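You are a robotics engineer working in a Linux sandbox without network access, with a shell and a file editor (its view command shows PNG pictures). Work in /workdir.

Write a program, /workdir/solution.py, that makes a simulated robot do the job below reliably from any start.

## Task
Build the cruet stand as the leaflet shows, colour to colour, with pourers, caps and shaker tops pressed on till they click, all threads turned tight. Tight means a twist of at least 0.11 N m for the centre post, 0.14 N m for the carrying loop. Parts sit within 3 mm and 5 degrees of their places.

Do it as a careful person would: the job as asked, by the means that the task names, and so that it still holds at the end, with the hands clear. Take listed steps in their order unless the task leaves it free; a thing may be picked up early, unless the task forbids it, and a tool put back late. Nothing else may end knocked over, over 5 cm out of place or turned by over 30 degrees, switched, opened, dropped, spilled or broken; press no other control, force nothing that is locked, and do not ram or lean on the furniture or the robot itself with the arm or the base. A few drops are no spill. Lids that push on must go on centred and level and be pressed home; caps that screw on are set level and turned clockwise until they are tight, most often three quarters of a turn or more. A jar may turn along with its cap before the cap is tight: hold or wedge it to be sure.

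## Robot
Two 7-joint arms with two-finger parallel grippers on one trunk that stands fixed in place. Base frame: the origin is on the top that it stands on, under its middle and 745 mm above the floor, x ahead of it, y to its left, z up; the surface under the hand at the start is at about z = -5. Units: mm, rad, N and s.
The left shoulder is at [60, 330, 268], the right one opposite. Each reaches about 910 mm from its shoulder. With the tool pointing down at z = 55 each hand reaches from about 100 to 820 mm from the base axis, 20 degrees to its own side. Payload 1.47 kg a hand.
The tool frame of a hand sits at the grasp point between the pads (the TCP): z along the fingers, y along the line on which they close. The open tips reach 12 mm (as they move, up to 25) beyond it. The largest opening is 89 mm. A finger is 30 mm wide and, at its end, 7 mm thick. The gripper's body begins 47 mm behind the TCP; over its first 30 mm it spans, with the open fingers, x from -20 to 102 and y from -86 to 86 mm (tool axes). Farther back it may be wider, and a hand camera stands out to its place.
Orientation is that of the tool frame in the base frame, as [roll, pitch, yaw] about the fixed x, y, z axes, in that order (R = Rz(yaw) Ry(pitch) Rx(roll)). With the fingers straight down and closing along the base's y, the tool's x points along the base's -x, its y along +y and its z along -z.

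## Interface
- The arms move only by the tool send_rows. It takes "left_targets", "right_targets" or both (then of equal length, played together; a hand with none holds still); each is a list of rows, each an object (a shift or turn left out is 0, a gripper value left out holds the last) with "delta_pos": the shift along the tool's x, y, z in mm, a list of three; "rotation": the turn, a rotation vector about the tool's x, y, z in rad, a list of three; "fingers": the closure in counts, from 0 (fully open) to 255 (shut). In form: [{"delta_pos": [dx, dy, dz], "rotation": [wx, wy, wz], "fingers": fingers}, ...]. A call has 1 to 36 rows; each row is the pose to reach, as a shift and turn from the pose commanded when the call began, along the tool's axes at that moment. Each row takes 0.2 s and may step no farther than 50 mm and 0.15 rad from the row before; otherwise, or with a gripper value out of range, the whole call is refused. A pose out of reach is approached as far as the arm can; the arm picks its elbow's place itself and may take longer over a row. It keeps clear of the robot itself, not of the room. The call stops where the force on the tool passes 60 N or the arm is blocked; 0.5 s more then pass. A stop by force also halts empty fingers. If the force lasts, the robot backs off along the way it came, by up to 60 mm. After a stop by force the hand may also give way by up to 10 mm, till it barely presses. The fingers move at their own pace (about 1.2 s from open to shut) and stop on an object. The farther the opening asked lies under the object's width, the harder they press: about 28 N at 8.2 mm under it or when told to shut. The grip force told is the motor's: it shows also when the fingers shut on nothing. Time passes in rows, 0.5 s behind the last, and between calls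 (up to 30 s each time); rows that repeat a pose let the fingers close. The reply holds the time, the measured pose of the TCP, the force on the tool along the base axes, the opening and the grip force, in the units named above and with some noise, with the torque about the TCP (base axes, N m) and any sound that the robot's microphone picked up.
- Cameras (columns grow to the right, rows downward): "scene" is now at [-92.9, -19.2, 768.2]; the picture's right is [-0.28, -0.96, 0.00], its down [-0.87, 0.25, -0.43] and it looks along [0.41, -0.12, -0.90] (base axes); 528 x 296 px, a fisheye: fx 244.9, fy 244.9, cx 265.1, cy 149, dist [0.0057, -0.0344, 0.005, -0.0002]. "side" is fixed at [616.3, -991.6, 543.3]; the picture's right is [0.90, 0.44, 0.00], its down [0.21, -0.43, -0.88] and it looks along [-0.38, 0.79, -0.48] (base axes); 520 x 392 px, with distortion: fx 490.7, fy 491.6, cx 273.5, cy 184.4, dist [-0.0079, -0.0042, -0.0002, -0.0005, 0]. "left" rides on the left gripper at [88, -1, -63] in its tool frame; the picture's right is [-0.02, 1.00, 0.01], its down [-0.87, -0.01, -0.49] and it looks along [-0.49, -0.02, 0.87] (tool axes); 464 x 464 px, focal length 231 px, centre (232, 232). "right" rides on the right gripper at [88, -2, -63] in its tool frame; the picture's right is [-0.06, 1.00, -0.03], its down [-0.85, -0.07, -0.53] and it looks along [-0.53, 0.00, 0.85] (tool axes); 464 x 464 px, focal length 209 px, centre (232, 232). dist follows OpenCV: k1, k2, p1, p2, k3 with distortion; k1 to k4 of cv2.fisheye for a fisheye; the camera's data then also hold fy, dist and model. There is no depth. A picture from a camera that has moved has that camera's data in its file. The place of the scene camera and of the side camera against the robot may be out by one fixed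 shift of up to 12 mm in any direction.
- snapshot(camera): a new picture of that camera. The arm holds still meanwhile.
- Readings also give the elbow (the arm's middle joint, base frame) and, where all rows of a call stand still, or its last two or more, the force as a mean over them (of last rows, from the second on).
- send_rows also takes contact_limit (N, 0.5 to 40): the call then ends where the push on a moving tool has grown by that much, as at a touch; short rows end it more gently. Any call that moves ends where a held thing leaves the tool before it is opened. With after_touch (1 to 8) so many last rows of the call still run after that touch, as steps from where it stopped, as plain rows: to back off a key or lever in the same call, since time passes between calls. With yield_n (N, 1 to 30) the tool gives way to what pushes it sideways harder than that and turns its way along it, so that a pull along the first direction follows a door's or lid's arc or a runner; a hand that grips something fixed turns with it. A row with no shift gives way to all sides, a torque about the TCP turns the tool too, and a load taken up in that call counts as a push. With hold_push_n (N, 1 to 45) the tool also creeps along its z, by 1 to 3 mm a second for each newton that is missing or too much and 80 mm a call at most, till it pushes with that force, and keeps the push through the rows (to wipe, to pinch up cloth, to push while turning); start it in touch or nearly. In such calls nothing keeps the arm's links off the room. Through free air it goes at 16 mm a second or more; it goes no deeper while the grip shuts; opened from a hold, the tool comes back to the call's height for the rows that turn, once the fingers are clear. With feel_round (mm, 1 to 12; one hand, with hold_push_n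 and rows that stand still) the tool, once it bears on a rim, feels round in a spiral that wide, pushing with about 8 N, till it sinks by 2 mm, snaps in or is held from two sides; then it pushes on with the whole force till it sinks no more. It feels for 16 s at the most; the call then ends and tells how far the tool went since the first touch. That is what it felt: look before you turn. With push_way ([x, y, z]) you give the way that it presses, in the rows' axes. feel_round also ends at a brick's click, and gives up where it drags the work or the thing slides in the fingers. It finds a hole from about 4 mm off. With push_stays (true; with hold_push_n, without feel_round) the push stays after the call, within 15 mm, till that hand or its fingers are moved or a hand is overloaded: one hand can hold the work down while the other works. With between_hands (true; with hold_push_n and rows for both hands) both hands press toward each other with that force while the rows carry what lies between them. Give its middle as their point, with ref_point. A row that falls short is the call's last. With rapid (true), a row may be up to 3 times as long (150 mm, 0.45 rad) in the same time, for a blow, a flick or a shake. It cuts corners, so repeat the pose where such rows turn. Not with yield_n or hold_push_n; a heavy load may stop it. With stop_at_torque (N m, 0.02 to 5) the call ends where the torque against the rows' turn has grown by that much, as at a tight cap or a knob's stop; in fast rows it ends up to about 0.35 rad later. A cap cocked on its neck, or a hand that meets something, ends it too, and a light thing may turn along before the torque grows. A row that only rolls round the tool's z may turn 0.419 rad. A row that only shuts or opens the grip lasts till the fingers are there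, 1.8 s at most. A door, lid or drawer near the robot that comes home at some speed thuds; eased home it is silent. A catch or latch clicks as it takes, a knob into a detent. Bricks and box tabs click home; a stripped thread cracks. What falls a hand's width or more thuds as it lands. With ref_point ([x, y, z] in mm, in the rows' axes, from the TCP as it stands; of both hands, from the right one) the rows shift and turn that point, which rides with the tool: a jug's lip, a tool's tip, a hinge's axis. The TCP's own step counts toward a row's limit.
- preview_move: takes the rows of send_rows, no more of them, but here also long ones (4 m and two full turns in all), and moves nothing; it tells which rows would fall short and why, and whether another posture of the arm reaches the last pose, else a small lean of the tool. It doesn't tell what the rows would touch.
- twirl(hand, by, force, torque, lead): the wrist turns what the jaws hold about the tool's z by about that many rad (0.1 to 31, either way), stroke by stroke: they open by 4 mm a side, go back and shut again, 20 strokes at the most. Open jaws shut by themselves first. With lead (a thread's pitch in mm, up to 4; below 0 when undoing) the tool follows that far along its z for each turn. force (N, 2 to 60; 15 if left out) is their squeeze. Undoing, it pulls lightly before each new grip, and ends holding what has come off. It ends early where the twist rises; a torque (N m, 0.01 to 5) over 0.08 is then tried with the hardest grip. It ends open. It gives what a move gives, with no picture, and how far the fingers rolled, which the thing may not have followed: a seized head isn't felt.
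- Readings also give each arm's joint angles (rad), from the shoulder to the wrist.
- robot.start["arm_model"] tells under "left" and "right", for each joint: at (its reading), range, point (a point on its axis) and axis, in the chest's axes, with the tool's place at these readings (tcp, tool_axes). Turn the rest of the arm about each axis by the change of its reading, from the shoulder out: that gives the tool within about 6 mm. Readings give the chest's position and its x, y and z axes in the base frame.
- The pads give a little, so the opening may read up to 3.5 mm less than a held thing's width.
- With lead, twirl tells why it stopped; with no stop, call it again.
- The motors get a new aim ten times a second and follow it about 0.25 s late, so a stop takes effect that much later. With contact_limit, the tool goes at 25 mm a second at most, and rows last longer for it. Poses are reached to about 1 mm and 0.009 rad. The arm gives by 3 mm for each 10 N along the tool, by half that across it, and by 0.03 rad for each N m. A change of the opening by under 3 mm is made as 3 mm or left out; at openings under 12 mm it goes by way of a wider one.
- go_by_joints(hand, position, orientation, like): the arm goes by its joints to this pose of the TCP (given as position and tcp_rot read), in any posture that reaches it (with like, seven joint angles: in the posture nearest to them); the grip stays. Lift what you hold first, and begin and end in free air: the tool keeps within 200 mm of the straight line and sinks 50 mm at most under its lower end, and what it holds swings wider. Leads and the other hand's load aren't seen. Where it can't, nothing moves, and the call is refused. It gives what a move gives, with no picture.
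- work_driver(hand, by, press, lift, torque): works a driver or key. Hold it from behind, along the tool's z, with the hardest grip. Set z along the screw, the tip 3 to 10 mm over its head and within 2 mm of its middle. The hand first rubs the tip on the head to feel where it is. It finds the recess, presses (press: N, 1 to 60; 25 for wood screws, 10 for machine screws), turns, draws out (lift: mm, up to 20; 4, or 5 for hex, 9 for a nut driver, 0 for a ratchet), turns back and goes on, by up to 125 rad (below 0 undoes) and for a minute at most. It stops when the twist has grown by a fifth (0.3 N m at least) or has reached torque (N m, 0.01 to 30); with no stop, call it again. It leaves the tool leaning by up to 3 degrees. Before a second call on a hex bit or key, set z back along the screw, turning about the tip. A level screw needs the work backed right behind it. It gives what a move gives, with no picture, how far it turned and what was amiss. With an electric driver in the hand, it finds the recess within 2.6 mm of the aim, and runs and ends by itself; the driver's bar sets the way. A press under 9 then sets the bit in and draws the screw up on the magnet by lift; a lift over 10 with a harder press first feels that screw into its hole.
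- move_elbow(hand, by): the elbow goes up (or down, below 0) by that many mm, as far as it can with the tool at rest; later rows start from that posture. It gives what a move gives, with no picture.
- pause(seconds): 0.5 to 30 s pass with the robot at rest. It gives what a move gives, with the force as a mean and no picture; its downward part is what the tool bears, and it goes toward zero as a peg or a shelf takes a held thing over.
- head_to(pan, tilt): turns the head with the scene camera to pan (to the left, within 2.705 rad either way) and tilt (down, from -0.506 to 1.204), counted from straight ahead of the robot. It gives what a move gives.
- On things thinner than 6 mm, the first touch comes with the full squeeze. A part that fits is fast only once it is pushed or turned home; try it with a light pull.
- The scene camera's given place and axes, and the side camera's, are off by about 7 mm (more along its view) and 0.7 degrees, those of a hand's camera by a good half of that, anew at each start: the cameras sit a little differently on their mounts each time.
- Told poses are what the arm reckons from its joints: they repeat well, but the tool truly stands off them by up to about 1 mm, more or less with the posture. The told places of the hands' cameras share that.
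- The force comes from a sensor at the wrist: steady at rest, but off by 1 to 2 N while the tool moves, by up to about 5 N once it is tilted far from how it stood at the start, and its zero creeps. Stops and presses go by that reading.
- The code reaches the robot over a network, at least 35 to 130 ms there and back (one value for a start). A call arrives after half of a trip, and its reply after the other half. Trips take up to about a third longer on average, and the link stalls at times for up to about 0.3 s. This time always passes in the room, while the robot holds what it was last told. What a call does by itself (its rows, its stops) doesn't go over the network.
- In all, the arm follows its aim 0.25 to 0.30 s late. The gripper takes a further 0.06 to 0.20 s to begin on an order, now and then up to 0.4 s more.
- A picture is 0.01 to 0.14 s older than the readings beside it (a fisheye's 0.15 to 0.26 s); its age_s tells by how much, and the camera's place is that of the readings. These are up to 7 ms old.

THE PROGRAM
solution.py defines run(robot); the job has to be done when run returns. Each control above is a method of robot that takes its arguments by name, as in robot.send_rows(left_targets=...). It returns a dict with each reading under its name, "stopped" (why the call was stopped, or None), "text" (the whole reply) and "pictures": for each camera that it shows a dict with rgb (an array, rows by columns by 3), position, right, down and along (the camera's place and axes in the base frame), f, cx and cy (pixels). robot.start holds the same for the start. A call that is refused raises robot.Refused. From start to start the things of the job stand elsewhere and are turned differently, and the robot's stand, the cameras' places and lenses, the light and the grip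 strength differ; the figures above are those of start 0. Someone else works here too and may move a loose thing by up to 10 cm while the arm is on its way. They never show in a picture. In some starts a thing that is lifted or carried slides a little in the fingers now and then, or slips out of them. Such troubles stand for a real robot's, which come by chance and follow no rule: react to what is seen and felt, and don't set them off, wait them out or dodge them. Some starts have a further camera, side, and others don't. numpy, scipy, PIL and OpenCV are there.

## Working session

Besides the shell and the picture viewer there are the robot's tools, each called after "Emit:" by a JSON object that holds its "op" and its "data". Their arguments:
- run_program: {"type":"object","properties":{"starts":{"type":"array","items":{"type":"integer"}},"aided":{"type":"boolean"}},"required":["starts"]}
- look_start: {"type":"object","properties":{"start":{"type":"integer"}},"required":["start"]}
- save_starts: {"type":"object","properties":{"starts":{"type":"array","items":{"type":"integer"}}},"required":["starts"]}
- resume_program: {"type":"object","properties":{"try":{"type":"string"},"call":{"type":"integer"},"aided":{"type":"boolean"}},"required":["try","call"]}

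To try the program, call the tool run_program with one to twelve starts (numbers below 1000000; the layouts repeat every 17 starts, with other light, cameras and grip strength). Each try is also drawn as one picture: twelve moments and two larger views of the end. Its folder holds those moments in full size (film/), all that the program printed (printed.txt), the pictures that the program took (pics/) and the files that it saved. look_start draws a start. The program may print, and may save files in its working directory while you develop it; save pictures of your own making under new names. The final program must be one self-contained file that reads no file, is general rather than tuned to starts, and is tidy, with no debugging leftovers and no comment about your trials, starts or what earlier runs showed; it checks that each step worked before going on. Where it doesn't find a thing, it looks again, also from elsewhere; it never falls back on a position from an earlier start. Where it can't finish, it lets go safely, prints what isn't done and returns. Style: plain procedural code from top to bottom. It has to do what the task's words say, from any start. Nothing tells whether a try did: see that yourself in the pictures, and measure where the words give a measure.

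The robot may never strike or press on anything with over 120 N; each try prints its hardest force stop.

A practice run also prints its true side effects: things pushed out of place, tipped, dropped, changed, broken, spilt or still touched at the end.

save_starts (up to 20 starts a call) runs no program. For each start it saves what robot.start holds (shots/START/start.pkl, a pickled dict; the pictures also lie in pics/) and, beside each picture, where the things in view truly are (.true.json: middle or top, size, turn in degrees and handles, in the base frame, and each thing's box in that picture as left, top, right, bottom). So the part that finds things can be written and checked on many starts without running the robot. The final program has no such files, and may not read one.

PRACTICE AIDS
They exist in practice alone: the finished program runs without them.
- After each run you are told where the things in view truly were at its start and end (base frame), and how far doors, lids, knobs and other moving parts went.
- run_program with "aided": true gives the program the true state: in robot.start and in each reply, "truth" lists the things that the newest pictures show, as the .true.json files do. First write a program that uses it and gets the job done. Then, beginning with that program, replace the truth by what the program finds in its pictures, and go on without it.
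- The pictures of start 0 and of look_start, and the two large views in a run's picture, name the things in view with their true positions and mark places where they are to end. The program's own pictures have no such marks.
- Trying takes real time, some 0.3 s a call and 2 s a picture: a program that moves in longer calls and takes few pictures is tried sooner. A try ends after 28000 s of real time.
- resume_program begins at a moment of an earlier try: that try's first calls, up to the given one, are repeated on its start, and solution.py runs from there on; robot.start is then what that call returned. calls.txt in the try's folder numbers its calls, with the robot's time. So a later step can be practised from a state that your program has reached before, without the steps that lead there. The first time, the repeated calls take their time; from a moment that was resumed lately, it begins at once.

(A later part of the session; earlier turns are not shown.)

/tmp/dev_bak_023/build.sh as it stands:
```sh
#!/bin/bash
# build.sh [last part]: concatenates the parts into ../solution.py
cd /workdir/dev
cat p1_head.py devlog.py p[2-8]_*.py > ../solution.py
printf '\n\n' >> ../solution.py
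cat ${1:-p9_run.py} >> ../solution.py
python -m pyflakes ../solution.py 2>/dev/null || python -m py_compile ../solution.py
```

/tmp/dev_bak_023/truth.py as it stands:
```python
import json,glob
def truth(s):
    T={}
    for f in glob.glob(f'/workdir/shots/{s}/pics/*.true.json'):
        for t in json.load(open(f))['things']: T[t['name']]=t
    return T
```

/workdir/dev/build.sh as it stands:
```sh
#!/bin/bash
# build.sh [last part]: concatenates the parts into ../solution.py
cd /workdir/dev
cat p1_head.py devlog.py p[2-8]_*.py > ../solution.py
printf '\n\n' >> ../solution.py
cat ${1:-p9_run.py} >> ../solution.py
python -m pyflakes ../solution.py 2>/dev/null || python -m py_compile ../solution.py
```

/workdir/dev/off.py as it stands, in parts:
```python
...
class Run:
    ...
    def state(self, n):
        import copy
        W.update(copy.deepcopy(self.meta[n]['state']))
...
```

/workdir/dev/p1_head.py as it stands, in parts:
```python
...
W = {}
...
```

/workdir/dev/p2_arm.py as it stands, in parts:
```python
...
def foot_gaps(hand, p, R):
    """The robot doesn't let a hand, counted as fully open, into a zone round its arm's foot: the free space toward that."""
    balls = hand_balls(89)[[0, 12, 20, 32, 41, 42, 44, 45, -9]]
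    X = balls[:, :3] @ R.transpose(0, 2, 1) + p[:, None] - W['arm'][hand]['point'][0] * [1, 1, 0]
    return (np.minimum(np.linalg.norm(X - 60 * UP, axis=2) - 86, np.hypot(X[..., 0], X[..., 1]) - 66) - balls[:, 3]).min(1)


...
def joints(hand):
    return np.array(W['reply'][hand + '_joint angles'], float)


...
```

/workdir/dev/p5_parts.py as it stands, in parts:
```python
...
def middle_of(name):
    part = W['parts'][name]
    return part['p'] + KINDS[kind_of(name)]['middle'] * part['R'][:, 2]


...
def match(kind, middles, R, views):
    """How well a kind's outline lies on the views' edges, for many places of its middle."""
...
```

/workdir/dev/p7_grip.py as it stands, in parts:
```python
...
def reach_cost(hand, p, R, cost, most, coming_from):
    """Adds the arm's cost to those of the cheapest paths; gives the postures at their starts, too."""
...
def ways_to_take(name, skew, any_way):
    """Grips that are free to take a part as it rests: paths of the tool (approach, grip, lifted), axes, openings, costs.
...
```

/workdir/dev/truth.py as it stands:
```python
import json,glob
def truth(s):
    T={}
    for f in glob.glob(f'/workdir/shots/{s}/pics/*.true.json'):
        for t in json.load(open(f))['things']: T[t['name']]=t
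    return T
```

Emit:
{"op": "run_program", "data": {"starts": [48,49,50,51,54,58,62,64], "aided": true}}

```text
start 48: the program crashed; ended at 826 s after 448 calls; force stops 0; side effects: none; picture: runs/027_start48/film.png
truly, at the start (base frame, mm): ring plate middle [431.0, 80.0, 17.0], turned 4.0 degrees; wooden sleeve middle [461.0, -351.0, 48.0], turned 165.0 degrees; soy cruet middle [336.0, -541.0, 54.0], turned 110.0 degrees; vinegar cruet middle [389.0, -386.0, 54.0], turned 17.0 degrees; chilli cruet middle [430.0, 250.0, 54.0], turned 95.0 degrees; sesame cruet middle [312.0, 271.0, 54.0], turned -76.0 degrees; pepper shaker middle [499.0, -507.0, 42.0], turned -88.0 degrees; spice shaker middle [318.0, -404.0, 42.0], turned -141.0 degrees; centre post middle [355.0, -4.0, 75.0], turned -121.0 degrees; carrying loop middle [470.0, -228.0, 12.0], turned -116.0 degrees; black pourer middle [183.0, -594.0, 16.0], turned -170.0 degrees; black spout cap middle [189.0, 254.0, 13.0], turned -65.0 degrees; blue pourer middle [144.0, -24.0, 6.0], turned 154.0 degrees; blue spout cap middle [196.0, 153.0, 13.0], turned -110.0 degrees; red pourer middle [204.0, -479.0, 16.0], turned -168.0 degrees; red spout cap middle [254.0, -319.0, 13.0], turned -77.0 degrees
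truly, at the end (base frame, mm): ring plate middle [302.0, -158.0, 55.0], turned -31.0 degrees; wooden sleeve middle [301.0, -159.0, 106.0], turned 149.0 degrees; soy cruet middle [303.0, -99.0, 66.0], turned -131.0 degrees; vinegar cruet middle [354.0, -128.0, 66.0], turned 61.0 degrees; chilli cruet middle [354.0, -190.0, 66.0], turned -11.0 degrees; sesame cruet middle [301.0, -220.0, 66.0], turned 104.0 degrees; pepper shaker middle [249.0, -189.0, 54.0], turned 29.0 degrees; spice shaker middle [300.0, -327.0, 42.0], turned -142.0 degrees; centre post middle [301.0, -159.0, 87.0], turned -135.0 degrees; carrying loop middle [301.0, -159.0, 179.0], turned -16.0 degrees; black pourer middle [184.0, -596.0, 15.0], turned -74.0 degrees; black spout cap middle [187.0, 252.0, 12.0], turned -138.0 degrees; blue pourer middle [144.0, -24.0, 6.0], turned 154.0 degrees; blue spout cap middle [194.0, 153.0, 12.0], turned -176.0 degrees; red pourer middle [203.0, -477.0, 15.0], turned 111.0 degrees; red spout cap middle [252.0, -321.0, 12.0], turned -148.0 degrees
Traceback (most recent call last):
  File "solution.py", line 1793, in run
    mount(name)
    ~~~~~^^^^^^
  File "solution.py", line 1765, in mount
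    hand = pick(name)
  File "solution.py", line 1728, in pick
    if not find_again(name):
           ~~~~~~~~~~^^^^^^
  File "solution.py", line 1329, in find_again
    log('again', name, lean, score, p)  # DEV
                       ^^^^
NameError: name 'lean' is not defined. Did you mean: 'len'?

start 49: the program crashed; ended at 1190 s after 698 calls; force stops 0; side effects: none; picture: runs/027_start49/film.png
truly, at the start (base frame, mm): ring plate middle [538.0, 243.0, 18.0], turned 10.0 degrees; wooden sleeve middle [462.0, -256.0, 51.0], turned -86.0 degrees; soy cruet middle [451.0, -450.0, 58.0], turned 118.0 degrees; vinegar cruet middle [326.0, -244.0, 58.0], turned -50.0 degrees; chilli cruet middle [354.0, -392.0, 58.0], turned 122.0 degrees; sesame cruet middle [359.0, 342.0, 58.0], turned -18.0 degrees; pepper shaker middle [301.0, -454.0, 46.0], turned -4.0 degrees; spice shaker middle [389.0, 269.0, 46.0], turned 39.0 degrees; centre post middle [375.0, 40.0, 78.0], turned -92.0 degrees; carrying loop middle [503.0, -111.0, 16.0], turned 142.0 degrees; black pourer middle [226.0, -475.0, 19.0], turned 140.0 degrees; black spout cap middle [226.0, 224.0, 16.0], turned 111.0 degrees; blue pourer middle [139.0, -149.0, 11.0], turned 95.0 degrees; blue spout cap middle [165.0, -413.0, 16.0], turned -170.0 degrees; red pourer middle [118.0, -440.0, 11.0], turned 113.0 degrees; red spout cap middle [203.0, 316.0, 16.0], turned -158.0 degrees
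truly, at the end (base frame, mm): ring plate middle [313.0, -79.0, 59.0], turned -93.0 degrees; wooden sleeve middle [313.0, -79.0, 109.0], turned -61.0 degrees; soy cruet middle [318.0, -18.0, 70.0], turned 131.0 degrees; vinegar cruet middle [367.0, -54.0, 70.0], turned -98.0 degrees; chilli cruet middle [363.0, -113.0, 70.0], turned -3.0 degrees; sesame cruet middle [308.0, -138.0, 70.0], turned 159.0 degrees; pepper shaker middle [259.0, -105.0, 58.0], turned 96.0 degrees; spice shaker middle [265.0, -45.0, 58.0], turned -131.0 degrees; centre post middle [313.0, -79.0, 90.0], turned -96.0 degrees; carrying loop middle [313.0, -79.0, 182.0], turned -176.0 degrees; black pourer middle [318.0, -18.0, 129.0], turned 113.0 degrees; black spout cap middle [318.0, -18.0, 142.0], turned -5.0 degrees; blue pourer middle [367.0, -54.0, 129.0], turned 56.0 degrees; blue spout cap middle [367.0, -54.0, 142.0], turned 100.0 degrees; red pourer middle [363.0, -113.0, 129.0], turned 157.0 degrees; red spout cap middle [178.0, 303.0, 10.0], turned -129.0 degrees
Traceback (most recent call last):
  File "solution.py", line 1793, in run
    mount(name)
    ~~~~~^^^^^^
  File "solution.py", line 1765, in mount
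    hand = pick(name)
  File "solution.py", line 1728, in pick
    if not find_again(name):
           ~~~~~~~~~~^^^^^^
  File "solution.py", line 1329, in find_again
    log('again', name, lean, score, p)  # DEV
                       ^^^^
NameError: name 'lean' is not defined. Did you mean: 'len'?

start 50: the program crashed; ended at 836 s after 466 calls; force stops 0; side effects: none; picture: runs/027_start50/film.png
truly, at the start (base frame, mm): ring plate middle [461.0, 69.0, 20.0], turned 46.0 degrees; wooden sleeve middle [311.0, -376.0, 51.0], turned 161.0 degrees; soy cruet middle [465.0, -487.0, 57.0], turned 105.0 degrees; vinegar cruet middle [315.0, -526.0, 57.0], turned -11.0 degrees; chilli cruet middle [354.0, 260.0, 57.0], turned 112.0 degrees; sesame cruet middle [317.0, 189.0, 57.0], turned 104.0 degrees; pepper shaker middle [440.0, -427.0, 45.0], turned -27.0 degrees; spice shaker middle [380.0, -485.0, 45.0], turned 44.0 degrees; centre post middle [344.0, -9.0, 78.0], turned 82.0 degrees; carrying loop middle [455.0, -220.0, 15.0], turned 63.0 degrees; black spout cap middle [166.0, 236.0, 8.0], turned 107.0 degrees; blue pourer middle [180.0, 51.0, 19.0], turned -96.0 degrees; blue spout cap middle [76.0, -555.0, 7.0], turned 82.0 degrees; red pourer middle [125.0, -522.0, 19.0], turned 140.0 degrees; red spout cap middle [246.0, -390.0, 16.0], turned -106.0 degrees; yellow pourer middle [121.0, 78.0, 11.0], turned 136.0 degrees
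truly, at the end (base frame, mm): ring plate middle [281.0, -171.0, 58.0], turned -34.0 degrees; wooden sleeve middle [280.0, -171.0, 109.0], turned -114.0 degrees; soy cruet middle [286.0, -112.0, 69.0], turned -155.0 degrees; vinegar cruet middle [335.0, -146.0, 69.0], turned 75.0 degrees; chilli cruet middle [329.0, -206.0, 69.0], turned 92.0 degrees; sesame cruet middle [275.0, -231.0, 69.0], turned 69.0 degrees; pepper shaker middle [226.0, -196.0, 57.0], turned 41.0 degrees; spice shaker middle [232.0, -136.0, 57.0], turned -112.0 degrees; centre post middle [280.0, -171.0, 90.0], turned 75.0 degrees; carrying loop middle [280.0, -171.0, 182.0], turned -17.0 degrees; black pourer middle [186.0, -686.0, 10.0], turned 114.0 degrees; black spout cap middle [166.0, 236.0, 8.0], turned 107.0 degrees; blue pourer middle [177.0, 51.0, 18.0], turned -179.0 degrees; blue spout cap middle [76.0, -555.0, 7.0], turned 82.0 degrees; red pourer middle [124.0, -524.0, 18.0], turned -130.0 degrees; red spout cap middle [244.0, -390.0, 15.0], turned 180.0 degrees
Traceback (most recent call last):
  File "solution.py", line 1793, in run
    mount(name)
    ~~~~~^^^^^^
  File "solution.py", line 1765, in mount
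    hand = pick(name)
  File "solution.py", line 1728, in pick
    if not find_again(name):
           ~~~~~~~~~~^^^^^^
  File "solution.py", line 1329, in find_again
    log('again', name, lean, score, p)  # DEV
                       ^^^^
NameError: name 'lean' is not defined. Did you mean: 'len'?

start 51: the program crashed; ended at 769 s after 415 calls; force stops 0; side effects: none; picture: runs/027_start51/film.png
truly, at the start (base frame, mm): ring plate middle [413.0, 128.0, 17.0], turned -36.0 degrees; wooden sleeve middle [365.0, -325.0, 48.0], turned 89.0 degrees; soy cruet middle [495.0, -334.0, 54.0], turned -63.0 degrees; vinegar cruet middle [370.0, -596.0, 54.0], turned -5.0 degrees; chilli cruet middle [286.0, 279.0, 54.0], turned -12.0 degrees; sesame cruet middle [419.0, -445.0, 54.0], turned -16.0 degrees; pepper shaker middle [294.0, 144.0, 42.0], turned 29.0 degrees; spice shaker middle [519.0, -486.0, 42.0], turned 120.0 degrees; centre post middle [318.0, -8.0, 75.0], turned -154.0 degrees; carrying loop middle [470.0, -197.0, 12.0], turned -103.0 degrees; black pourer middle [236.0, -595.0, 16.0], turned -126.0 degrees; black spout cap middle [101.0, 128.0, 5.0], turned -81.0 degrees; blue pourer middle [240.0, 105.0, 16.0], turned 178.0 degrees; blue spout cap middle [134.0, -602.0, 4.0], turned 138.0 degrees; red pourer middle [271.0, -379.0, 16.0], turned 70.0 degrees; red spout cap middle [147.0, 275.0, 13.0], turned 70.0 degrees
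truly, at the end (base frame, mm): ring plate middle [289.0, -155.0, 55.0], turned -26.0 degrees; wooden sleeve middle [288.0, -155.0, 106.0], turned 169.0 degrees; soy cruet middle [285.0, -95.0, 66.0], turned 16.0 degrees; vinegar cruet middle [339.0, -123.0, 66.0], turned 103.0 degrees; chilli cruet middle [342.0, -183.0, 66.0], turned 21.0 degrees; sesame cruet middle [292.0, -215.0, 66.0], turned -133.0 degrees; pepper shaker middle [238.0, -189.0, 54.0], turned -148.0 degrees; spice shaker middle [492.0, -412.0, 42.0], turned 110.0 degrees; centre post middle [288.0, -155.0, 87.0], turned -151.0 degrees; carrying loop middle [288.0, -155.0, 179.0], turned -34.0 degrees; black pourer middle [234.0, -594.0, 15.0], turned 160.0 degrees; black spout cap middle [101.0, 128.0, 5.0], turned -81.0 degrees; blue pourer middle [240.0, 103.0, 15.0], turned -92.0 degrees; blue spout cap middle [134.0, -602.0, 4.0], turned 138.0 degrees; red pourer middle [268.0, -378.0, 15.0], turned 157.0 degrees; red spout cap middle [145.0, 277.0, 12.0], turned 143.0 degrees
Traceback (most recent call last):
  File "solution.py", line 1793, in run
    mount(name)
    ~~~~~^^^^^^
  File "solution.py", line 1765, in mount
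    hand = pick(name)
  File "solution.py", line 1728, in pick
    if not find_again(name):
           ~~~~~~~~~~^^^^^^
  File "solution.py", line 1329, in find_again
    log('again', name, lean, score, p)  # DEV
                       ^^^^
NameError: name 'lean' is not defined. Did you mean: 'len'?

start 54: the program ran to its end; ended at 1558 s after 963 calls; force stops 0; side effects: none; picture: runs/027_start54/film.png
truly, at the start (base frame, mm): ring plate middle [474.0, 206.0, 13.0], turned 107.0 degrees; wooden sleeve middle [506.0, -308.0, 45.0], turned -116.0 degrees; soy cruet middle [474.0, -396.0, 52.0], turned 168.0 degrees; vinegar cruet middle [444.0, -317.0, 52.0], turned -55.0 degrees; chilli cruet middle [527.0, -450.0, 52.0], turned 155.0 degrees; sesame cruet middle [374.0, -480.0, 52.0], turned -166.0 degrees; pepper shaker middle [336.0, 268.0, 40.0], turned -106.0 degrees; spice shaker middle [332.0, 163.0, 40.0], turned 153.0 degrees; centre post middle [387.0, 6.0, 72.0], turned 39.0 degrees; carrying loop middle [530.0, -170.0, 10.0], turned -163.0 degrees; black pourer middle [176.0, -430.0, 5.0], turned -123.0 degrees; black spout cap middle [195.0, 214.0, 10.0], turned 27.0 degrees; blue pourer middle [155.0, 44.0, 5.0], turned 165.0 degrees; blue spout cap middle [82.0, -427.0, 2.0], turned 151.0 degrees; red pourer middle [263.0, -543.0, 13.0], turned 179.0 degrees; red spout cap middle [151.0, 295.0, 2.0], turned 175.0 degrees
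truly, at the end (base frame, mm): ring plate middle [332.0, -121.0, 53.0], turned 34.0 degrees; wooden sleeve middle [332.0, -121.0, 103.0], turned -38.0 degrees; soy cruet middle [328.0, -60.0, 64.0], turned -173.0 degrees; vinegar cruet middle [382.0, -89.0, 64.0], turned -156.0 degrees; chilli cruet middle [386.0, -148.0, 64.0], turned 49.0 degrees; sesame cruet middle [336.0, -180.0, 64.0], turned 152.0 degrees; pepper shaker middle [282.0, -153.0, 52.0], turned 108.0 degrees; spice shaker middle [278.0, -94.0, 52.0], turned -55.0 degrees; centre post middle [332.0, -121.0, 84.0], turned 13.0 degrees; carrying loop middle [332.0, -121.0, 176.0], turned -111.0 degrees; black pourer middle [328.0, -60.0, 123.0], turned -39.0 degrees; black spout cap middle [328.0, -60.0, 136.0], turned 147.0 degrees; blue pourer middle [382.0, -89.0, 123.0], turned 130.0 degrees; blue spout cap middle [82.0, -427.0, 2.0], turned 151.0 degrees; red pourer middle [386.0, -148.0, 123.0], turned -28.0 degrees; red spout cap middle [386.0, -148.0, 136.0], turned 138.0 degrees
Not done: blue cap

start 58: the program ran to its end; ended at 1489 s after 898 calls; force stops 0; side effects: none; picture: runs/027_start58/film.png
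truly, at the start (base frame, mm): ring plate middle [459.0, 323.0, 16.0], turned 24.0 degrees; wooden sleeve middle [354.0, -163.0, 46.0], turned 74.0 degrees; soy cruet middle [421.0, -167.0, 53.0], turned 15.0 degrees; vinegar cruet middle [442.0, 460.0, 53.0], turned 101.0 degrees; chilli cruet middle [500.0, -262.0, 53.0], turned -66.0 degrees; sesame cruet middle [332.0, 348.0, 53.0], turned -50.0 degrees; pepper shaker middle [349.0, -357.0, 41.0], turned 137.0 degrees; spice shaker middle [388.0, -231.0, 41.0], turned 63.0 degrees; centre post middle [353.0, 189.0, 73.0], turned -173.0 degrees; carrying loop middle [460.0, 118.0, 11.0], turned -79.0 degrees; black pourer middle [189.0, -326.0, 14.0], turned -131.0 degrees; black spout cap middle [253.0, 406.0, 11.0], turned -98.0 degrees; blue pourer middle [87.0, 223.0, 6.0], turned 74.0 degrees; blue spout cap middle [102.0, -215.0, 3.0], turned -90.0 degrees; red pourer middle [210.0, -392.0, 14.0], turned -150.0 degrees; red spout cap middle [211.0, 386.0, 11.0], turned 112.0 degrees
truly, at the end (base frame, mm): ring plate middle [317.0, 32.0, 54.0], turned -33.0 degrees; wooden sleeve middle [317.0, 33.0, 104.0], turned 88.0 degrees; soy cruet middle [321.0, 93.0, 65.0], turned 26.0 degrees; vinegar cruet middle [371.0, 59.0, 65.0], turned 38.0 degrees; chilli cruet middle [368.0, 0.0, 65.0], turned -84.0 degrees; sesame cruet middle [314.0, -29.0, 65.0], turned -159.0 degrees; pepper shaker middle [263.0, 4.0, 53.0], turned -75.0 degrees; spice shaker middle [266.0, 64.0, 53.0], turned 121.0 degrees; centre post middle [317.0, 32.0, 85.0], turned 170.0 degrees; carrying loop middle [317.0, 32.0, 177.0], turned 163.0 degrees; black pourer middle [321.0, 93.0, 124.0], turned 62.0 degrees; black spout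 cap middle [321.0, 93.0, 137.0], turned 45.0 degrees; blue pourer middle [371.0, 59.0, 124.0], turned -17.0 degrees; blue spout cap middle [371.0, 59.0, 137.0], turned 41.0 degrees; red pourer middle [368.0, 0.0, 124.0], turned 2.0 degrees; red spout cap middle [368.0, 0.0, 137.0], turned -4.0 degrees
The cruet stand is built.

start 62: the program crashed; ended at 792 s after 432 calls; force stops 0; side effects: none; picture: runs/027_start62/film.png
truly, at the start (base frame, mm): ring plate middle [494.0, 268.0, 16.0], turned 124.0 degrees; wooden sleeve middle [489.0, -122.0, 47.0], turned 66.0 degrees; soy cruet middle [492.0, -366.0, 53.0], turned -55.0 degrees; vinegar cruet middle [537.0, -285.0, 53.0], turned -60.0 degrees; chilli cruet middle [406.0, 473.0, 53.0], turned 114.0 degrees; sesame cruet middle [302.0, -161.0, 53.0], turned -19.0 degrees; pepper shaker middle [417.0, -308.0, 41.0], turned 140.0 degrees; spice shaker middle [464.0, 433.0, 41.0], turned 103.0 degrees; centre post middle [400.0, 181.0, 74.0], turned -122.0 degrees; carrying loop middle [444.0, -185.0, 11.0], turned -171.0 degrees; black pourer middle [219.0, -173.0, 15.0], turned -103.0 degrees; black spout cap middle [228.0, 454.0, 6.0], turned 169.0 degrees; blue pourer middle [189.0, 195.0, 7.0], turned -112.0 degrees; blue spout cap middle [184.0, -341.0, 12.0], turned 124.0 degrees; red pourer middle [369.0, 370.0, 15.0], turned -170.0 degrees; red spout cap middle [195.0, 353.0, 3.0], turned 64.0 degrees
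truly, at the end (base frame, mm): ring plate middle [342.0, 35.0, 54.0], turned 83.0 degrees; wooden sleeve middle [340.0, 35.0, 105.0], turned 104.0 degrees; soy cruet middle [348.0, 95.0, 65.0], turned 13.0 degrees; vinegar cruet middle [396.0, 59.0, 65.0], turned -129.0 degrees; chilli cruet middle [389.0, -1.0, 65.0], turned 77.0 degrees; sesame cruet middle [333.0, -25.0, 65.0], turned -161.0 degrees; pepper shaker middle [286.0, 12.0, 53.0], turned -107.0 degrees; spice shaker middle [293.0, 70.0, 53.0], turned 157.0 degrees; centre post middle [341.0, 35.0, 86.0], turned -129.0 degrees; carrying loop middle [341.0, 35.0, 178.0], turned -147.0 degrees; black pourer middle [288.0, -216.0, 14.0], turned 6.0 degrees; black spout cap middle [228.0, 454.0, 6.0], turned 169.0 degrees; blue pourer middle [189.0, 195.0, 7.0], turned -112.0 degrees; blue spout cap middle [182.0, -340.0, 11.0], turned 154.0 degrees; red pourer middle [368.0, 372.0, 14.0], turned 129.0 degrees; red spout cap middle [195.0, 353.0, 3.0], turned 64.0 degrees
Traceback (most recent call last):
  File "solution.py", line 1793, in run
    mount(name)
    ~~~~~^^^^^^
  File "solution.py", line 1765, in mount
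    hand = pick(name)
  File "solution.py", line 1728, in pick
    if not find_again(name):
           ~~~~~~~~~~^^^^^^
  File "solution.py", line 1329, in find_again
    log('again', name, lean, score, p)  # DEV
                       ^^^^
NameError: name 'lean' is not defined. Did you mean: 'len'?

start 64: the program crashed; ended at 276 s after 139 calls; force stops 0; side effects: none; picture: runs/027_start64/film.png
truly, at the start (base frame, mm): ring plate middle [442.0, 616.0, 12.0], turned -41.0 degrees; wooden sleeve middle [524.0, 105.0, 44.0], turned -11.0 degrees; soy cruet middle [304.0, 564.0, 50.0], turned -2.0 degrees; vinegar cruet middle [442.0, 101.0, 50.0], turned 89.0 degrees; chilli cruet middle [455.0, 43.0, 50.0], turned -142.0 degrees; sesame cruet middle [507.0, -149.0, 50.0], turned 136.0 degrees; pepper shaker middle [335.0, 44.0, 38.0], turned 61.0 degrees; spice shaker middle [281.0, 708.0, 38.0], turned -162.0 degrees; centre post middle [340.0, 449.0, 71.0], turned 104.0 degrees; carrying loop middle [498.0, 379.0, 8.0], turned 72.0 degrees; black pourer middle [256.0, -165.0, 12.0], turned -158.0 degrees; black spout cap middle [99.0, 565.0, 1.0], turned -172.0 degrees; blue pourer middle [173.0, 453.0, 12.0], turned 93.0 degrees; blue spout cap middle [176.0, -85.0, 1.0], turned -73.0 degrees; red pourer middle [230.0, 27.0, 12.0], turned 136.0 degrees; red spout cap middle [33.0, 567.0, 1.0], turned -86.0 degrees
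truly, at the end (base frame, mm): ring plate middle [411.0, 613.0, 12.0], turned -50.0 degrees; wooden sleeve middle [524.0, 105.0, 44.0], turned -11.0 degrees; soy cruet middle [304.0, 564.0, 50.0], turned -2.0 degrees; vinegar cruet middle [442.0, 101.0, 50.0], turned 89.0 degrees; chilli cruet middle [455.0, 43.0, 50.0], turned -142.0 degrees; sesame cruet middle [507.0, -149.0, 50.0], turned 136.0 degrees; pepper shaker middle [335.0, 44.0, 38.0], turned 61.0 degrees; spice shaker middle [281.0, 708.0, 38.0], turned -162.0 degrees; centre post middle [309.0, 277.0, 83.0], turned 34.0 degrees; carrying loop middle [498.0, 379.0, 8.0], turned 72.0 degrees; black pourer middle [255.0, -163.0, 12.0], turned 118.0 degrees; black spout cap middle [99.0, 565.0, 1.0], turned -172.0 degrees; blue pourer middle [171.0, 453.0, 12.0], turned -177.0 degrees; blue spout cap middle [176.0, -85.0, 1.0], turned -73.0 degrees; red pourer middle [228.0, 25.0, 12.0], turned -129.0 degrees; yellow pourer middle [218.0, 753.0, 4.0], turned 115.0 degrees
Traceback (most recent call last):
  File "solution.py", line 1793, in run
    mount(name)
    ~~~~~^^^^^^
  File "solution.py", line 1765, in mount
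    hand = pick(name)
  File "solution.py", line 1728, in pick
    if not find_again(name):
           ~~~~~~~~~~^^^^^^
  File "solution.py", line 1329, in find_again
    log('again', name, lean, score, p)  # DEV
                       ^^^^
NameError: name 'lean' is not defined. Did you mean: 'len'?
```

```bash
cd /workdir/dev; sed -i "s/log('again', name, lean,/log('again', name, slant,/" p7_grip.py; cat > names.py <<'E'
import symtable,sys,builtins,ast
src=open(sys.argv[1]).read(); top=symtable.symtable(src,'s','exec')
known={s.get_name() for s in top.get_symbols() if s.is_assigned() or s.is_imported()}|set(dir(builtins)); used=set()
def walk(t):
    for s in t.get_symbols():
        if s.is_global() and s.is_referenced():
            used.add(s.get_name())
            if s.get_name() not in known: print('UNDEFINED',s.get_name(),'in',t.get_name())
    for c in t.get_children(): walk(c)
walk(top)
print('unused:',[n for n in known-used-set(dir(builtins)) if n!='run'])
E
sed -i '$d' build.sh; echo 'python names.py ../solution.py' >> build.sh; ./build.sh; ./ls1 027_start54 027_start64 027_start49 | cut -c1-420
```

```text
unused: ['_copy']
# 027_start54

107 post 0: M0.53 <L,0,0,0.0,0.4,0.7> S0.49 H-1.0/0.43 p3 STOP(the torque grew by the amoun) t.11 t.11 t.13 t.12 t.11 t.2 t.27 I0.43 [0.27 0.63 -0.04]
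241 plate 0: M0.65 <L,0,0,1.4,2.6,4.8> S0.59 H1.0/0.46 p0 I0.59 [0.57 -0.05 -0.33]
279 sleeve 0: M0.79 <R,0,0,0.0,0.4,1.9> S0.76 H0.5/0.7 p1 I0.69 [0.63 -0.28 0.18]
318 loop 0: M0.64 <R,-60,0,0.8,2.0,3.0> S0.61 H-0.5/0.41 {stud 6.6} p5 STOP(the torque grew by the amoun) t.15 t.17 t.2 t.26 I0.43 [0. 1.53 -1.15]
524 black cruet 0: M0.56 <R,-20,0,0.0,0.4,0.8> S0.52 H0.5/0.56 p1 I0.5 [0.12 -0.19 -2.49]
566 blue cruet 0: M0.52 <R,-20,0,0.0,0.6,1.2> S0.51 H0.5/0.41 p1 I0.49 [0.03 -0.2 -0.78]
604 red cruet 0: M0.54 <R,-20,0,0.0,0.4,1.1> S0.56 H-1.0/0.43 p0 I0.55 [-0.09 0.1 1.4 ]
643 yellow cruet 0: M0.53 <R,-20,0,0.0,0.1,0.9> S0.51 H0.0/0.49 p1 I0.57 [0.67 0.3 1.14]
679 green shaker 0: M0.47 <L,-20,0,0.0,0.1,2.2> S0.49 H-0.5/0.44 p-1 I0.56 [-0.55 0.77 -0.64]
721 orange shaker 0: M0.57 <L,-20,0,0.0,0.2,2.8> S0.47 H0.0/0.42 p-1 I0.55 [-1.14 -0.03 -1.03]
762 black pourer 0: M0.59 <R,-125,0,6.2,6.5,8.2> S0.69
790 black pourer 1: M0.62 <R,-60,0,0.8,2.5,3.9> S0.48 H-1.0/0.52 p-0 PRESS *snap I0.48 [0.79 0.71 -0. ]
859 blue pourer 0: M0.42 <L,-60,0,4.3,5.2,6.3> S0.34 H0.5/0.48 p0 *snap I0.56 [-1.17 -1.13 -0.13]
905 red pourer 0: M0.54 <R,-45,0,0.0,3.5,4.6> S0.42 H-1.0/0.46 p1 PRESS *snap I0.55 [-0.31 0.32 -0.62]
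978 yellow pourer 0: M0.54 <R,-45,1.6,0.0,5.9,6.9> S0.59
1012 yellow pourer 1: M0.52 <L,-35,0,0.8,1.9,5.0> S0.46 H0.0/0.59 p1 *snap I0.56 [-0.83 0.38 0.33]
1059 black cap 0: REFUSED REFUSED M0.62 <L,-125,0,5.8,6.1,7.9> S0.67
1093 black cap 1: M0.66 <L,-35,0,0.9,2.7,3.8> S0.68 H0.0/0.82 p1 *snap I0.63 [-0.26 1.14 -0.9 ]
1148 blue cap 0: M0.66
1164 blue cap 1: M0.67
1176 blue cap 2: M0.67
1188 blue cap 3: M0.66
1200 blue cap 4: M0.66
1213 blue cap 5: M0.65
1225 blue cap 6: M0.65
1237 blue cap 7: M0.66
1250 red cap 0: M0.74 <R,-35,1.6,0.9,7.9,9.3> S0.74 REACH
1286 red cap 1: M0.57 <L,-45,0,0.6,2.6,4.6> S0.67 H-0.5/0.61 p1 PRESS *snap I0.59 [0.63 -0.66 0.19]
1363 yellow cap 0: NOROUTE M0.72 <L,-35,-1.6,0.9,10.3,12.1> S0.69 REACH REFUSED
1412 yellow cap 1: M0.62 <R,-45,0,0.6,2.0,3.4> S0.69 H-0.5/0.78 p0 *snap I0.62 [-0.6 0.11 -0.39]
1465 green top 0: M0.66 <R,-20,0,1.8,2.2,5.8> S0.56 REFUSED H-0.5/0.66 p1 *snap I0.64 [0.35 0.92 -0.06]
1511 orange top 0: M0.75 <R,-20,0,1.8,2.4,4.9> S0.47 H1.0/0.54 p4 *snap I0.79 [0.47 0.1 -0.3 ]
# 027_start64

115 post 0: M0.53 <L,0,0,0.0,0.4,2.5> S0.48 H-2.5/0.56 p3 STOP(the torque grew by the amoun) t.09 t.12 t.13 t.15 t.16 t.16 t.22 t.19 I0.5 [-0.08 0.03 -0.05]
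250 plate 0: M0.7 <L,0,0,1.7,2.5,5.4> S0.01
261 plate 1: M0.1
# 027_start49

100 post 0: M0.55 <L,0,0,0.0,0.8,1.0> S0.6 H-1.5/0.5 p2 STOP(the torque grew by the amoun) t.11 t.11 t.12 t.12 t.39 I0.5 [0.39 0.35 0. ]
241 plate 0: M0.65 <L,0,0,0.4,2.1,4.7> S0.55 H0.5/0.37 p-0 I0.61 [0.64 1.1 -0.78]
283 sleeve 0: M0.8 <R,0,0,0.0,0.3,1.8> S0.79 H-1.0/0.71 p0 I0.58 [-0.31 0.4 -0.85]
323 loop 0: M0.6 <R,-60,0,1.6,4.0,4.8> S0.57 H-1.0/0.6 {stud 6.4} p5 STOP(the torque grew by the amoun) t.1 t.11 t.3 t.36 I0.48 [-0.54 -0.35 -0.28]
542 black cruet 0: M0.5 <R,-20,0,0.0,0.2,0.7> S0.46 H0.5/0.57 p0 I0.51 [-0.07 1.18 -1.22]
583 blue cruet 0: M0.56 <R,-20,0,0.0,0.4,0.8> S0.61 H0.0/0.5 p0 I0.53 [-0.11 0.37 0.66]
626 red cruet 0: M0.56 <R,-20,0,0.0,0.5,1.2> S0.56 H-0.5/0.48 p-0 I0.5 [0.72 -0.18 1.47]
663 yellow cruet 0: M0.5 <L,-20,0,0.0,0.2,1.0> S0.57 H0.5/0.45 p-0 I0.52 [-0.8 -0.46 -0.41]
707 green shaker 0: M0.61 <R,-30,0,0.3,0.5,2.8> S0.57 H-1.0/0.53 p-1 I0.51 [-0.26 0.16 -2.48]
752 orange shaker 0: M0.54 <L,-20,0,0.0,0.1,2.0> S0.44 H-0.5/0.49 p-1 I0.56 [-0.92 -0.02 -1.12]
791 black pourer 0: M0.61 <R,-45,0,0.0,3.1,4.0> S0.44 H-1.0/0.53 p0 *snap I0.47 [0.05 -1.51 0.38]
840 blue pourer 0: M0.49 <L,90,0,4.0,5.9,7.6> S0.49 H0.5/0.51 p-1 *snap I0.67 [-0.73 0.17 -2.35]
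888 red pourer 0: M0.62 <R,-45,1.6,1.1,7.7,8.5> S0.53
921 red pourer 1: M0.52 <L,-45,0,0.0,1.8,3.5> S0.5 H-1.5/0.44 p-1 *snap I0.58 [0.11 -0.18 -0.47]
971 yellow pourer 0: M0.58 <R,-45,0,0.0,2.1,3.2> S0.46 H-1.5/0.54 p-0 *snap I0.59 [-0.02 1.11 -0.3 ]
1022 black cap 0: M0.71 <L,-35,0,0.9,5.4,6.8> S0.73 H-1.0/0.46 p0 *snap I0.62 [0.17 -0.69 -0.67]
1074 blue cap 0: REFUSED M0.65 <R,-45,1.6,0.6,8.1,9.2> S0.72
1118 blue cap 1: M0.7 <L,-45,0,0.6,2.2,3.7> S0.78 H0.5/0.65 p-1 *snap I0.61 [-0.63 0.21 0.15]
1170 red cap 0: M0.23
```

```bash
cd /workdir/dev; cat > ls2 <<'E'
#!/bin/bash
# only the attempts that are not plain
./ls1 "$@" | python -c "
import sys,re
for l in sys.stdin:
    l=l.rstrip()
    l=re.sub(r'STOP\(the torque[^)]*\)','TQ',l)
    plain=re.match(r'^\d+ [a-z ]+ 0: M0\.[4-9]\d? <[^>]*> S0\.[3-9]\d? H\S+ (\{stud [5-8]\.\d\} )?p-?[0-5]( TQ( t\.\d+){1,8})?( PRESS)?( \*snap)? I0\.[4-9]\d? \[[^\]]*\]$',l)
    if l and not plain: print(l[:330])
"
E
chmod +x ls2; ./ls2 027_start48 027_start50 027_start51 027_start58 027_start62; grep -a -A14 "== blue cap 0" ../runs/027_start54/log.txt | cut -c1-200 | grep -v '  \. '; grep -a -A14 "== red cap 0" ../runs/027_start49/log.txt | cut -c1-200| grep -v '  \. '; grep -a "found red cap" ../runs/027_start49/log.txt;  grep -a -B1 "out of reach" ../runs/027_start54/log.txt | cut -c1-400
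```

```text
# 027_start48
321 loop 0: M0.62 <R,-60,0,1.1,3.5,4.7> S0.58 STOP(the held thing left the tool) {grip failed 0.0}
346 loop 1: M0.62 <R,-60,0,5.4,7.8,8.9> S0.57 H-1.0/0.5 {stud 6.3} p5 p7 p5 TQ t.13 t.15 t.19 t.22 t.27 I0.46 [-0.75 -0.57 0.2 ]
703 yellow cruet 0: M0.49 <L,-20,0,0.0,0.2,1.8> S0.48 NOROUTE H0.0/0.5 p1 I0.5 [0.19 0.97 2.26]
801 orange shaker 0: M0.63 <R,-30,0,0.3,0.4,3.4> S-0.01
812 orange shaker 1: M0.02
# 027_start50
652 yellow cruet 0: M0.62 <L,-20,0,0.0,0.2,2.5> S0.46 NOROUTE H-1.5/0.53 p-2 I0.53 [1.24 -0.7 -2.65]
694 green shaker 0: M0.59 <R,-20,0,0.0,0.2,6.5> S0.56 REFUSED REFUSED REFUSED NOROUTE
730 green shaker 1: M0.54 <L,-30,0,0.3,0.7,4.3> S0.53 NOROUTE NOROUTE H-2.0/0.5 p-2 I0.48 [0.63 -1.5 -1.33]
820 black pourer 0: M0.2
# 027_start51
741 orange shaker 0: M0.5 <R,-30,0,0.3,0.7,3.7> S0.21
752 orange shaker 1: M0.09
# 027_start58
318 loop 0: M0.6 <L,-60,0,1.5,3.6,5.1> S0.67 H-2.0/0.48 {stud 7.4} p6 TQ t.09 t.1 t.23 t.27 I0.45 [0.2 0.1 0.73]
1044 blue cap 0: REFUSED NOROUTE M0.64 <L,-45,1.6,0.6,8.8,11.3> S0.72
1100 blue cap 1: M0.72 <L,-45,0,0.6,2.1,3.6> S0.73 H-1.0/0.75 p0 *snap I0.57 [1.55 0.38 -0.45]
1206 yellow cap 0: M0.65 <R,-60,-0.4,1.1,5.3,8.0> S0.76 {grip failed 25.4}
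1244 yellow cap 1: M0.68 <R,60,0.4,4.4,7.0,14.9> S0.69 {blocked 5.34}
1289 yellow cap 2: M0.68 <L,-45,-1.6,0.3,6.4,8.1> S0.65
1338 yellow cap 3: M0.7 <R,-45,0,1.0,2.7,4.2> S0.76 H0.0/0.67 p1 *snap I0.66 [1.12 1.49 -0.5 ]
# 027_start62
318 loop 0: M0.6 <R,-60,0,0.0,1.1,2.3> S0.55 H0.0/0.51 {stud 7.0} p6 TQ t.13 t.17 t.19 t.22 t.26 I0.41 [0.07 0.24 -0.5 ]
777 black pourer 0: M0.26
[1148.2 1369] == blue cap 0
[1148.2 1369] grip blue cap None None
[1159.3 1376]    snap 128 right
[1162.7 1378]    snap 129 right
[1164.2 1379]    snap 130 right
[1164.2 1380]    end -1 0.27 4.22
[1164.2 1380]    end 1 0.87 15.96
[1164.2 1380]    end 1 0.39 7.4
[1164.2 1380] measured blue cap 0.0 0.66 0.0 [  92.4  -432.84    2.47] [-0.88  0.48  0.  ] [-0.32  0.05 -0.03] [128, 129, 130]
[1170.2 1318] == red cap 0
[1170.2 1318] grip red cap None None
[1173.1 1320]    snap 132 left
[1177.6 1323]    snap 133 left
[1181.8 1326]    snap 134 left
[1181.8 1327]    end -1 0.72 10.93
[1181.8 1327]    end 1 0.38 0.62
[1181.8 1327]    end -1 0.47 0.68
[1181.8 1327] measured red cap 0.0 0.23 0.0 [197.33 306.98   4.21] [-0.96 -0.21  0.2 ] [-16.82 -11.56  -2.38] [132, 133, 134]
[56.2 103] found red cap 0.45 [191.74 314.82   8.94] [0.99 0.11 0.  ] [0.38, 0.23, 0.18]
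[1276.4 1491]    . right [161.2 294.2  22. ] e [-0.5   0.    0.53] F [1.3 1.5 0. ] T [-0.15  0.12  0.18] w 22.7 28.4
[1277.2 1492]    . right [161.2 294.3  29.1] e [ -0.5    0.1  -32.37] F [1.2 1.3 0.1] T [-0.14  0.09  0.16] w 22.7 28.6 right hand out of reach, approached as far as the arm can: row 1 (row 1: the arm would meet the robot's body; short by 13.0 mm and 0.0 rad)
--
[1401.0 1651]    . left [ 102.6 -235.7   20.9] e [ 0.18  0.51 -0.17] F [0.3 0.5 0.3] T [ 0.01  0.08 -0.02] w 22.7 27.8
[1401.8 1652]    . left [ 102.6 -236.4   30.6] e [  0.18  -0.19 -30.47] F [0.3 0.1 0.1] T [ 0.04  0.06 -0.04] w 22.7 28.1 left hand out of reach, approached as far as the arm can: row 1 (row 1: the arm would meet the robot's body; short by 10.0 mm and 0.0 rad)
```

```bash
cd /workdir/dev; grep -a -h -E "refused" ../runs/027_start*/log.txt | cut -c1-330; grep -a -h -E "no route" ../runs/027_start{48,50}/log.txt; cat r1.py t3.py
```

```text
[1077.5 1224] refused left [1.19 1.17 0.17 0.83 0.66 1.08 1.46] [0.82 0.45 0.15 1.35 0.24 1.56 0.67] it found no way there; nothing moved
[717.4 888] refused right [-0.06 -0.84  0.36  2.7  -1.71 -0.43  0.63] [-0.06 -0.79  0.29  2.85 -1.13 -0.01  0.78] it found no way there; nothing moved
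[717.4 888] refused right [-0.08 -0.82  0.38  2.72 -1.56 -0.34  0.73] [-0.06 -0.79  0.29  2.85 -1.13 -0.01  0.78] it found no way there; nothing moved
[717.4 888] refused right [-0.17 -0.85  0.53  2.56 -1.98 -0.69  0.81] [-0.06 -0.79  0.29  2.85 -1.13 -0.01  0.78] it found no way there; nothing moved
[1063.5 1270] refused left [-0.49 -0.69  1.17  2.85 -2.5  -0.54  0.6 ] [ 0.28 -0.3   0.64  2.43 -1.41  0.14 -0.85] it found no way there; nothing moved
[1063.5 1271] refused left [-0.36 -0.76  1.1   2.83 -2.56 -0.64  0.72] [ 0.28 -0.3   0.64  2.43 -1.41  0.14 -0.85] it found no way there; nothing moved
[1401.8 1654] refused left [ 1.09  0.32  0.16  2.21  1.55  0.74 -2.36] [ 1.11  0.56  0.2   2.09  1.71  0.68 -2.56] it found no way there; nothing moved
[1482.1 1743] refused right [ 0.79 -0.39 -0.31  2.48  1.76 -0.21  0.73] [ 0.07 -0.16 -0.31  2.49  0.88  0.65  0.4 ] it found no way there; nothing moved
[1057.3 1233] refused right [-0.08 -0.79  1.25  2.87 -2.23 -0.88 -1.77] [ 0.3  -0.88  0.52  2.85 -2.25 -0.55 -0.8 ] it found no way there; nothing moved
[718.7 881] no route left [-0.04 -0.45  0.03  2.81  0.39  0.98  0.87] [ 1.11  0.85  0.27  0.85 -0.35  1.78 -0.44]
[668.1 839] no route left [ 0.6  -0.22  0.08  2.59 -0.26  1.04 -0.61] [ 1.16  0.87  0.27  0.82 -0.35  1.8  -0.45]
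[717.4 889] no route right [-0.06 -0.79  0.29  2.85 -1.13 -0.01  0.78] [ 1.24 -0.63 -0.09  2.68  2.72 -0.92  1.16]
[748.8 919] no route left [ 0.84  0.44  0.06  1.79 -0.23  1.4  -0.33] [ 0.77  0.08  0.58  2.18 -0.71  0.6  -1.9 ]
[748.8 920] no route left [ 0.84  0.44  0.06  1.79 -0.23  1.4  -0.33] [ 0.9   0.15  0.53  2.07 -0.76  0.81 -1.61]
from off import *
import re
for d in sorted(glob.glob('/workdir/runs/%s_*'%sys.argv[1])):
    r=Run(d); n=1; seen=set()
    for l in open(d+'/log.txt'):
        m=re.search(r'snap (\d+)',l)
        if m: n=int(m[1])
        m=re.search(r'refused (\w+) \[(.*?)\] \[(.*?)\]',l)
        if m:
            hand=m[1]; q=np.array(m[2].split(),float); q0=np.array(m[3].split(),float); key=(hand,tuple(np.round(q0,0)),tuple(np.round(q/1.5,0)))
            if key in seen: continue
            seen.add(key); r.state(n); way=np.linspace(q0,q,21); tcp,axes,*piv=forward(hand,way)
            bulge=np.linalg.norm(tcp-np.linspace(tcp[0],tcp[-1],21),axis=1).max(); sink=min(tcp[0,2],tcp[-1,2])-tcp[:,2].min()
            o=other_hand(hand); t2,a2,*p2=forward(o,W['park'][o])
            def chain(t,a,p): 
                P=np.vstack([p[0]*[1,1,0],p[1],p[3],p[5],t-247*a[:,2],t]); return np.vstack([np.linspace(P[i],P[i+1],10,endpoint=False) for i in range(5)]+[t,t+a@[90,0,-80]])
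            B=chain(t2[0],a2[0],p2[0][0]); D=np.array([np.linalg.norm(chain(tcp[i],axes[i],piv[0][i])[:,None]-B,axis=2) for i in range(21)])
            A=np.array([chain(tcp[i],axes[i],piv[0][i]) for i in range(21)]); M=np.hypot(A[...,0]+20,A[...,1]); S=np.linalg.norm(A[:,30:,None]-A[:,None,:15],axis=3)
            print(r.s,hand[0],q,'held' if W['held'] else '-',tcp[-1].round(),'b%.0f s%.0f'%(bulge,sink),'oth %.0f'%D.min(),np.array(np.unravel_index(D.argmin(),D.shape)),'mast %.0f'%M.min(),'self %.0f'%S.min(),'foot %.0f'%foot_gaps(hand,tcp,axes).min())
from off import *
import off
off.log=lambda *a: None
def mount(name): W['parts'][name]=dict(p=seat_of(name),R=W['base'][1]); W['mounted'].append(name)
def refix():
    b=W['fixtures'][0]
    if b['half'][2]<20: return
    y=((b['middle']-W['board'][0])@W['board'][1])[1]; slope, foot = turn([0, 1, 0], -np.radians(60)), np.array([243, 0, BOARD_TOP - BOARD_THICKNESS])
    W['fixtures'][:2]=[block(on_board(slope @ [155, y, -10] + foot), [155, 214, 13], 0, W['board'][1] @ slope), board_block([250, y - 214, -8], [450, y + 214, -4]), board_block([380, y - 135, -8], [450, y + 135, 200])]
if __name__=='__main__':
  for d in sys.argv[1:]:
    r=Run(d); n=next(i for i in range(1,len(r.meta)) if len(r.meta[i]['state']['parts'])); r.state(n); W['unseen']=[]; W['mounted']=[]; choose_parks(W['base'][0][1]); out=[]; t0=time.time(); refix()
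    for h in HANDS: W['reply'][h+'_joint angles']=W['park'][h]
    for name in PARTS:
        kind=kind_of(name); rise=SEATS[kind][1]; goals = seat_goals(name)
        for flip in range(1+(kind=='cap')) if name in W['parts'] else ():
            if flip: P=W['parts'][name]; W['parts'][name]=dict(p=P['p']+23*P['R'][:,2],R=P['R']*[1,-1,-1])
            f=nearer_hand(middle_of(name))
            plan=plan_grip(name,f,goals,rise); s=f"{plan['cost']:.0f}"
            if plan['cost']>10:
                s=f"\n   {name} {middle_of(name).round()} {plan.get('note')}"
                for rest in (0,1):
                    sg=spare_goals(name,goals,rise,rest); p2=plan_grip(name,f,sg,30,True) if sg else {}; s+=f" -> {p2.get('note')}"
                    if p2 and p2['cost']<plan['cost']-4: break
                s+='\n'
            out.append(s)
        mount(name)
    print(d,int(time.time()-t0),' '.join(out).replace('\n \n','\n'),flush=True)
```

```bash
cd /workdir/dev; cat > /tmp/a.py <<'E'
import sys; sys.path.insert(0,'/workdir/dev')
from off import *
r=Run('027_start54'); r.state(133); name='blue cap'; print(W['parts'][name]['p'],W['parts'][name]['R'][:,2], W['arm']['right']['point'][0], (middle_of(name)-W['board'][0])@W['board'][1])
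for skew in (0,0.4,-0.4,0.8,-0.8,1.17,-1.17,np.pi/2,-np.pi/2):
    p,R,width,cost,lean=ways_to_take(name,skew,True)
    ok=np.isfinite(cost); fg=np.array([foot_gaps('right',p[:,k],R) for k in range(4)]).min(0)
    q,total=reach_cost('right',p,R,cost,400,joints('right'))
    print(skew,len(cost),ok.sum(),(ok&(fg>0)).sum(),np.isfinite(total).sum(),total.min(),lean[total.argmin()],q[total.argmin()], np.argsort(cost).tolist().index(total.argmin()))
E
python /tmp/a.py
```

```text
[  92.4  -432.84    2.47] [-0.88  0.48  0.  ] [  60.  -329.9  268.1] [-262.59 -292.74  -15.28]
0 110 2 0 0 inf -35 [0. 0. 0. 0. 0. 0. 0.] 3
0.4 110 0 0 0 inf -35 [0. 0. 0. 0. 0. 0. 0.] 0
-0.4 110 2 0 0 inf -35 [0. 0. 0. 0. 0. 0. 0.] 3
0.8 110 0 0 0 inf -35 [0. 0. 0. 0. 0. 0. 0.] 0
-0.8 110 2 2 2 10.68512413364014 -125 [-0.87 -0.29 -0.49  2.91 -0.15  1.11  0.11] 0
1.17 110 9 0 0 inf -35 [0. 0. 0. 0. 0. 0. 0.] 63
-1.17 110 2 0 0 inf -35 [0. 0. 0. 0. 0. 0. 0.] 3
1.5707963267948966 110 12 0 0 inf -35 [0. 0. 0. 0. 0. 0. 0.] 30
-1.5707963267948966 110 2 0 0 inf -35 [0. 0. 0. 0. 0. 0. 0.] 3
```

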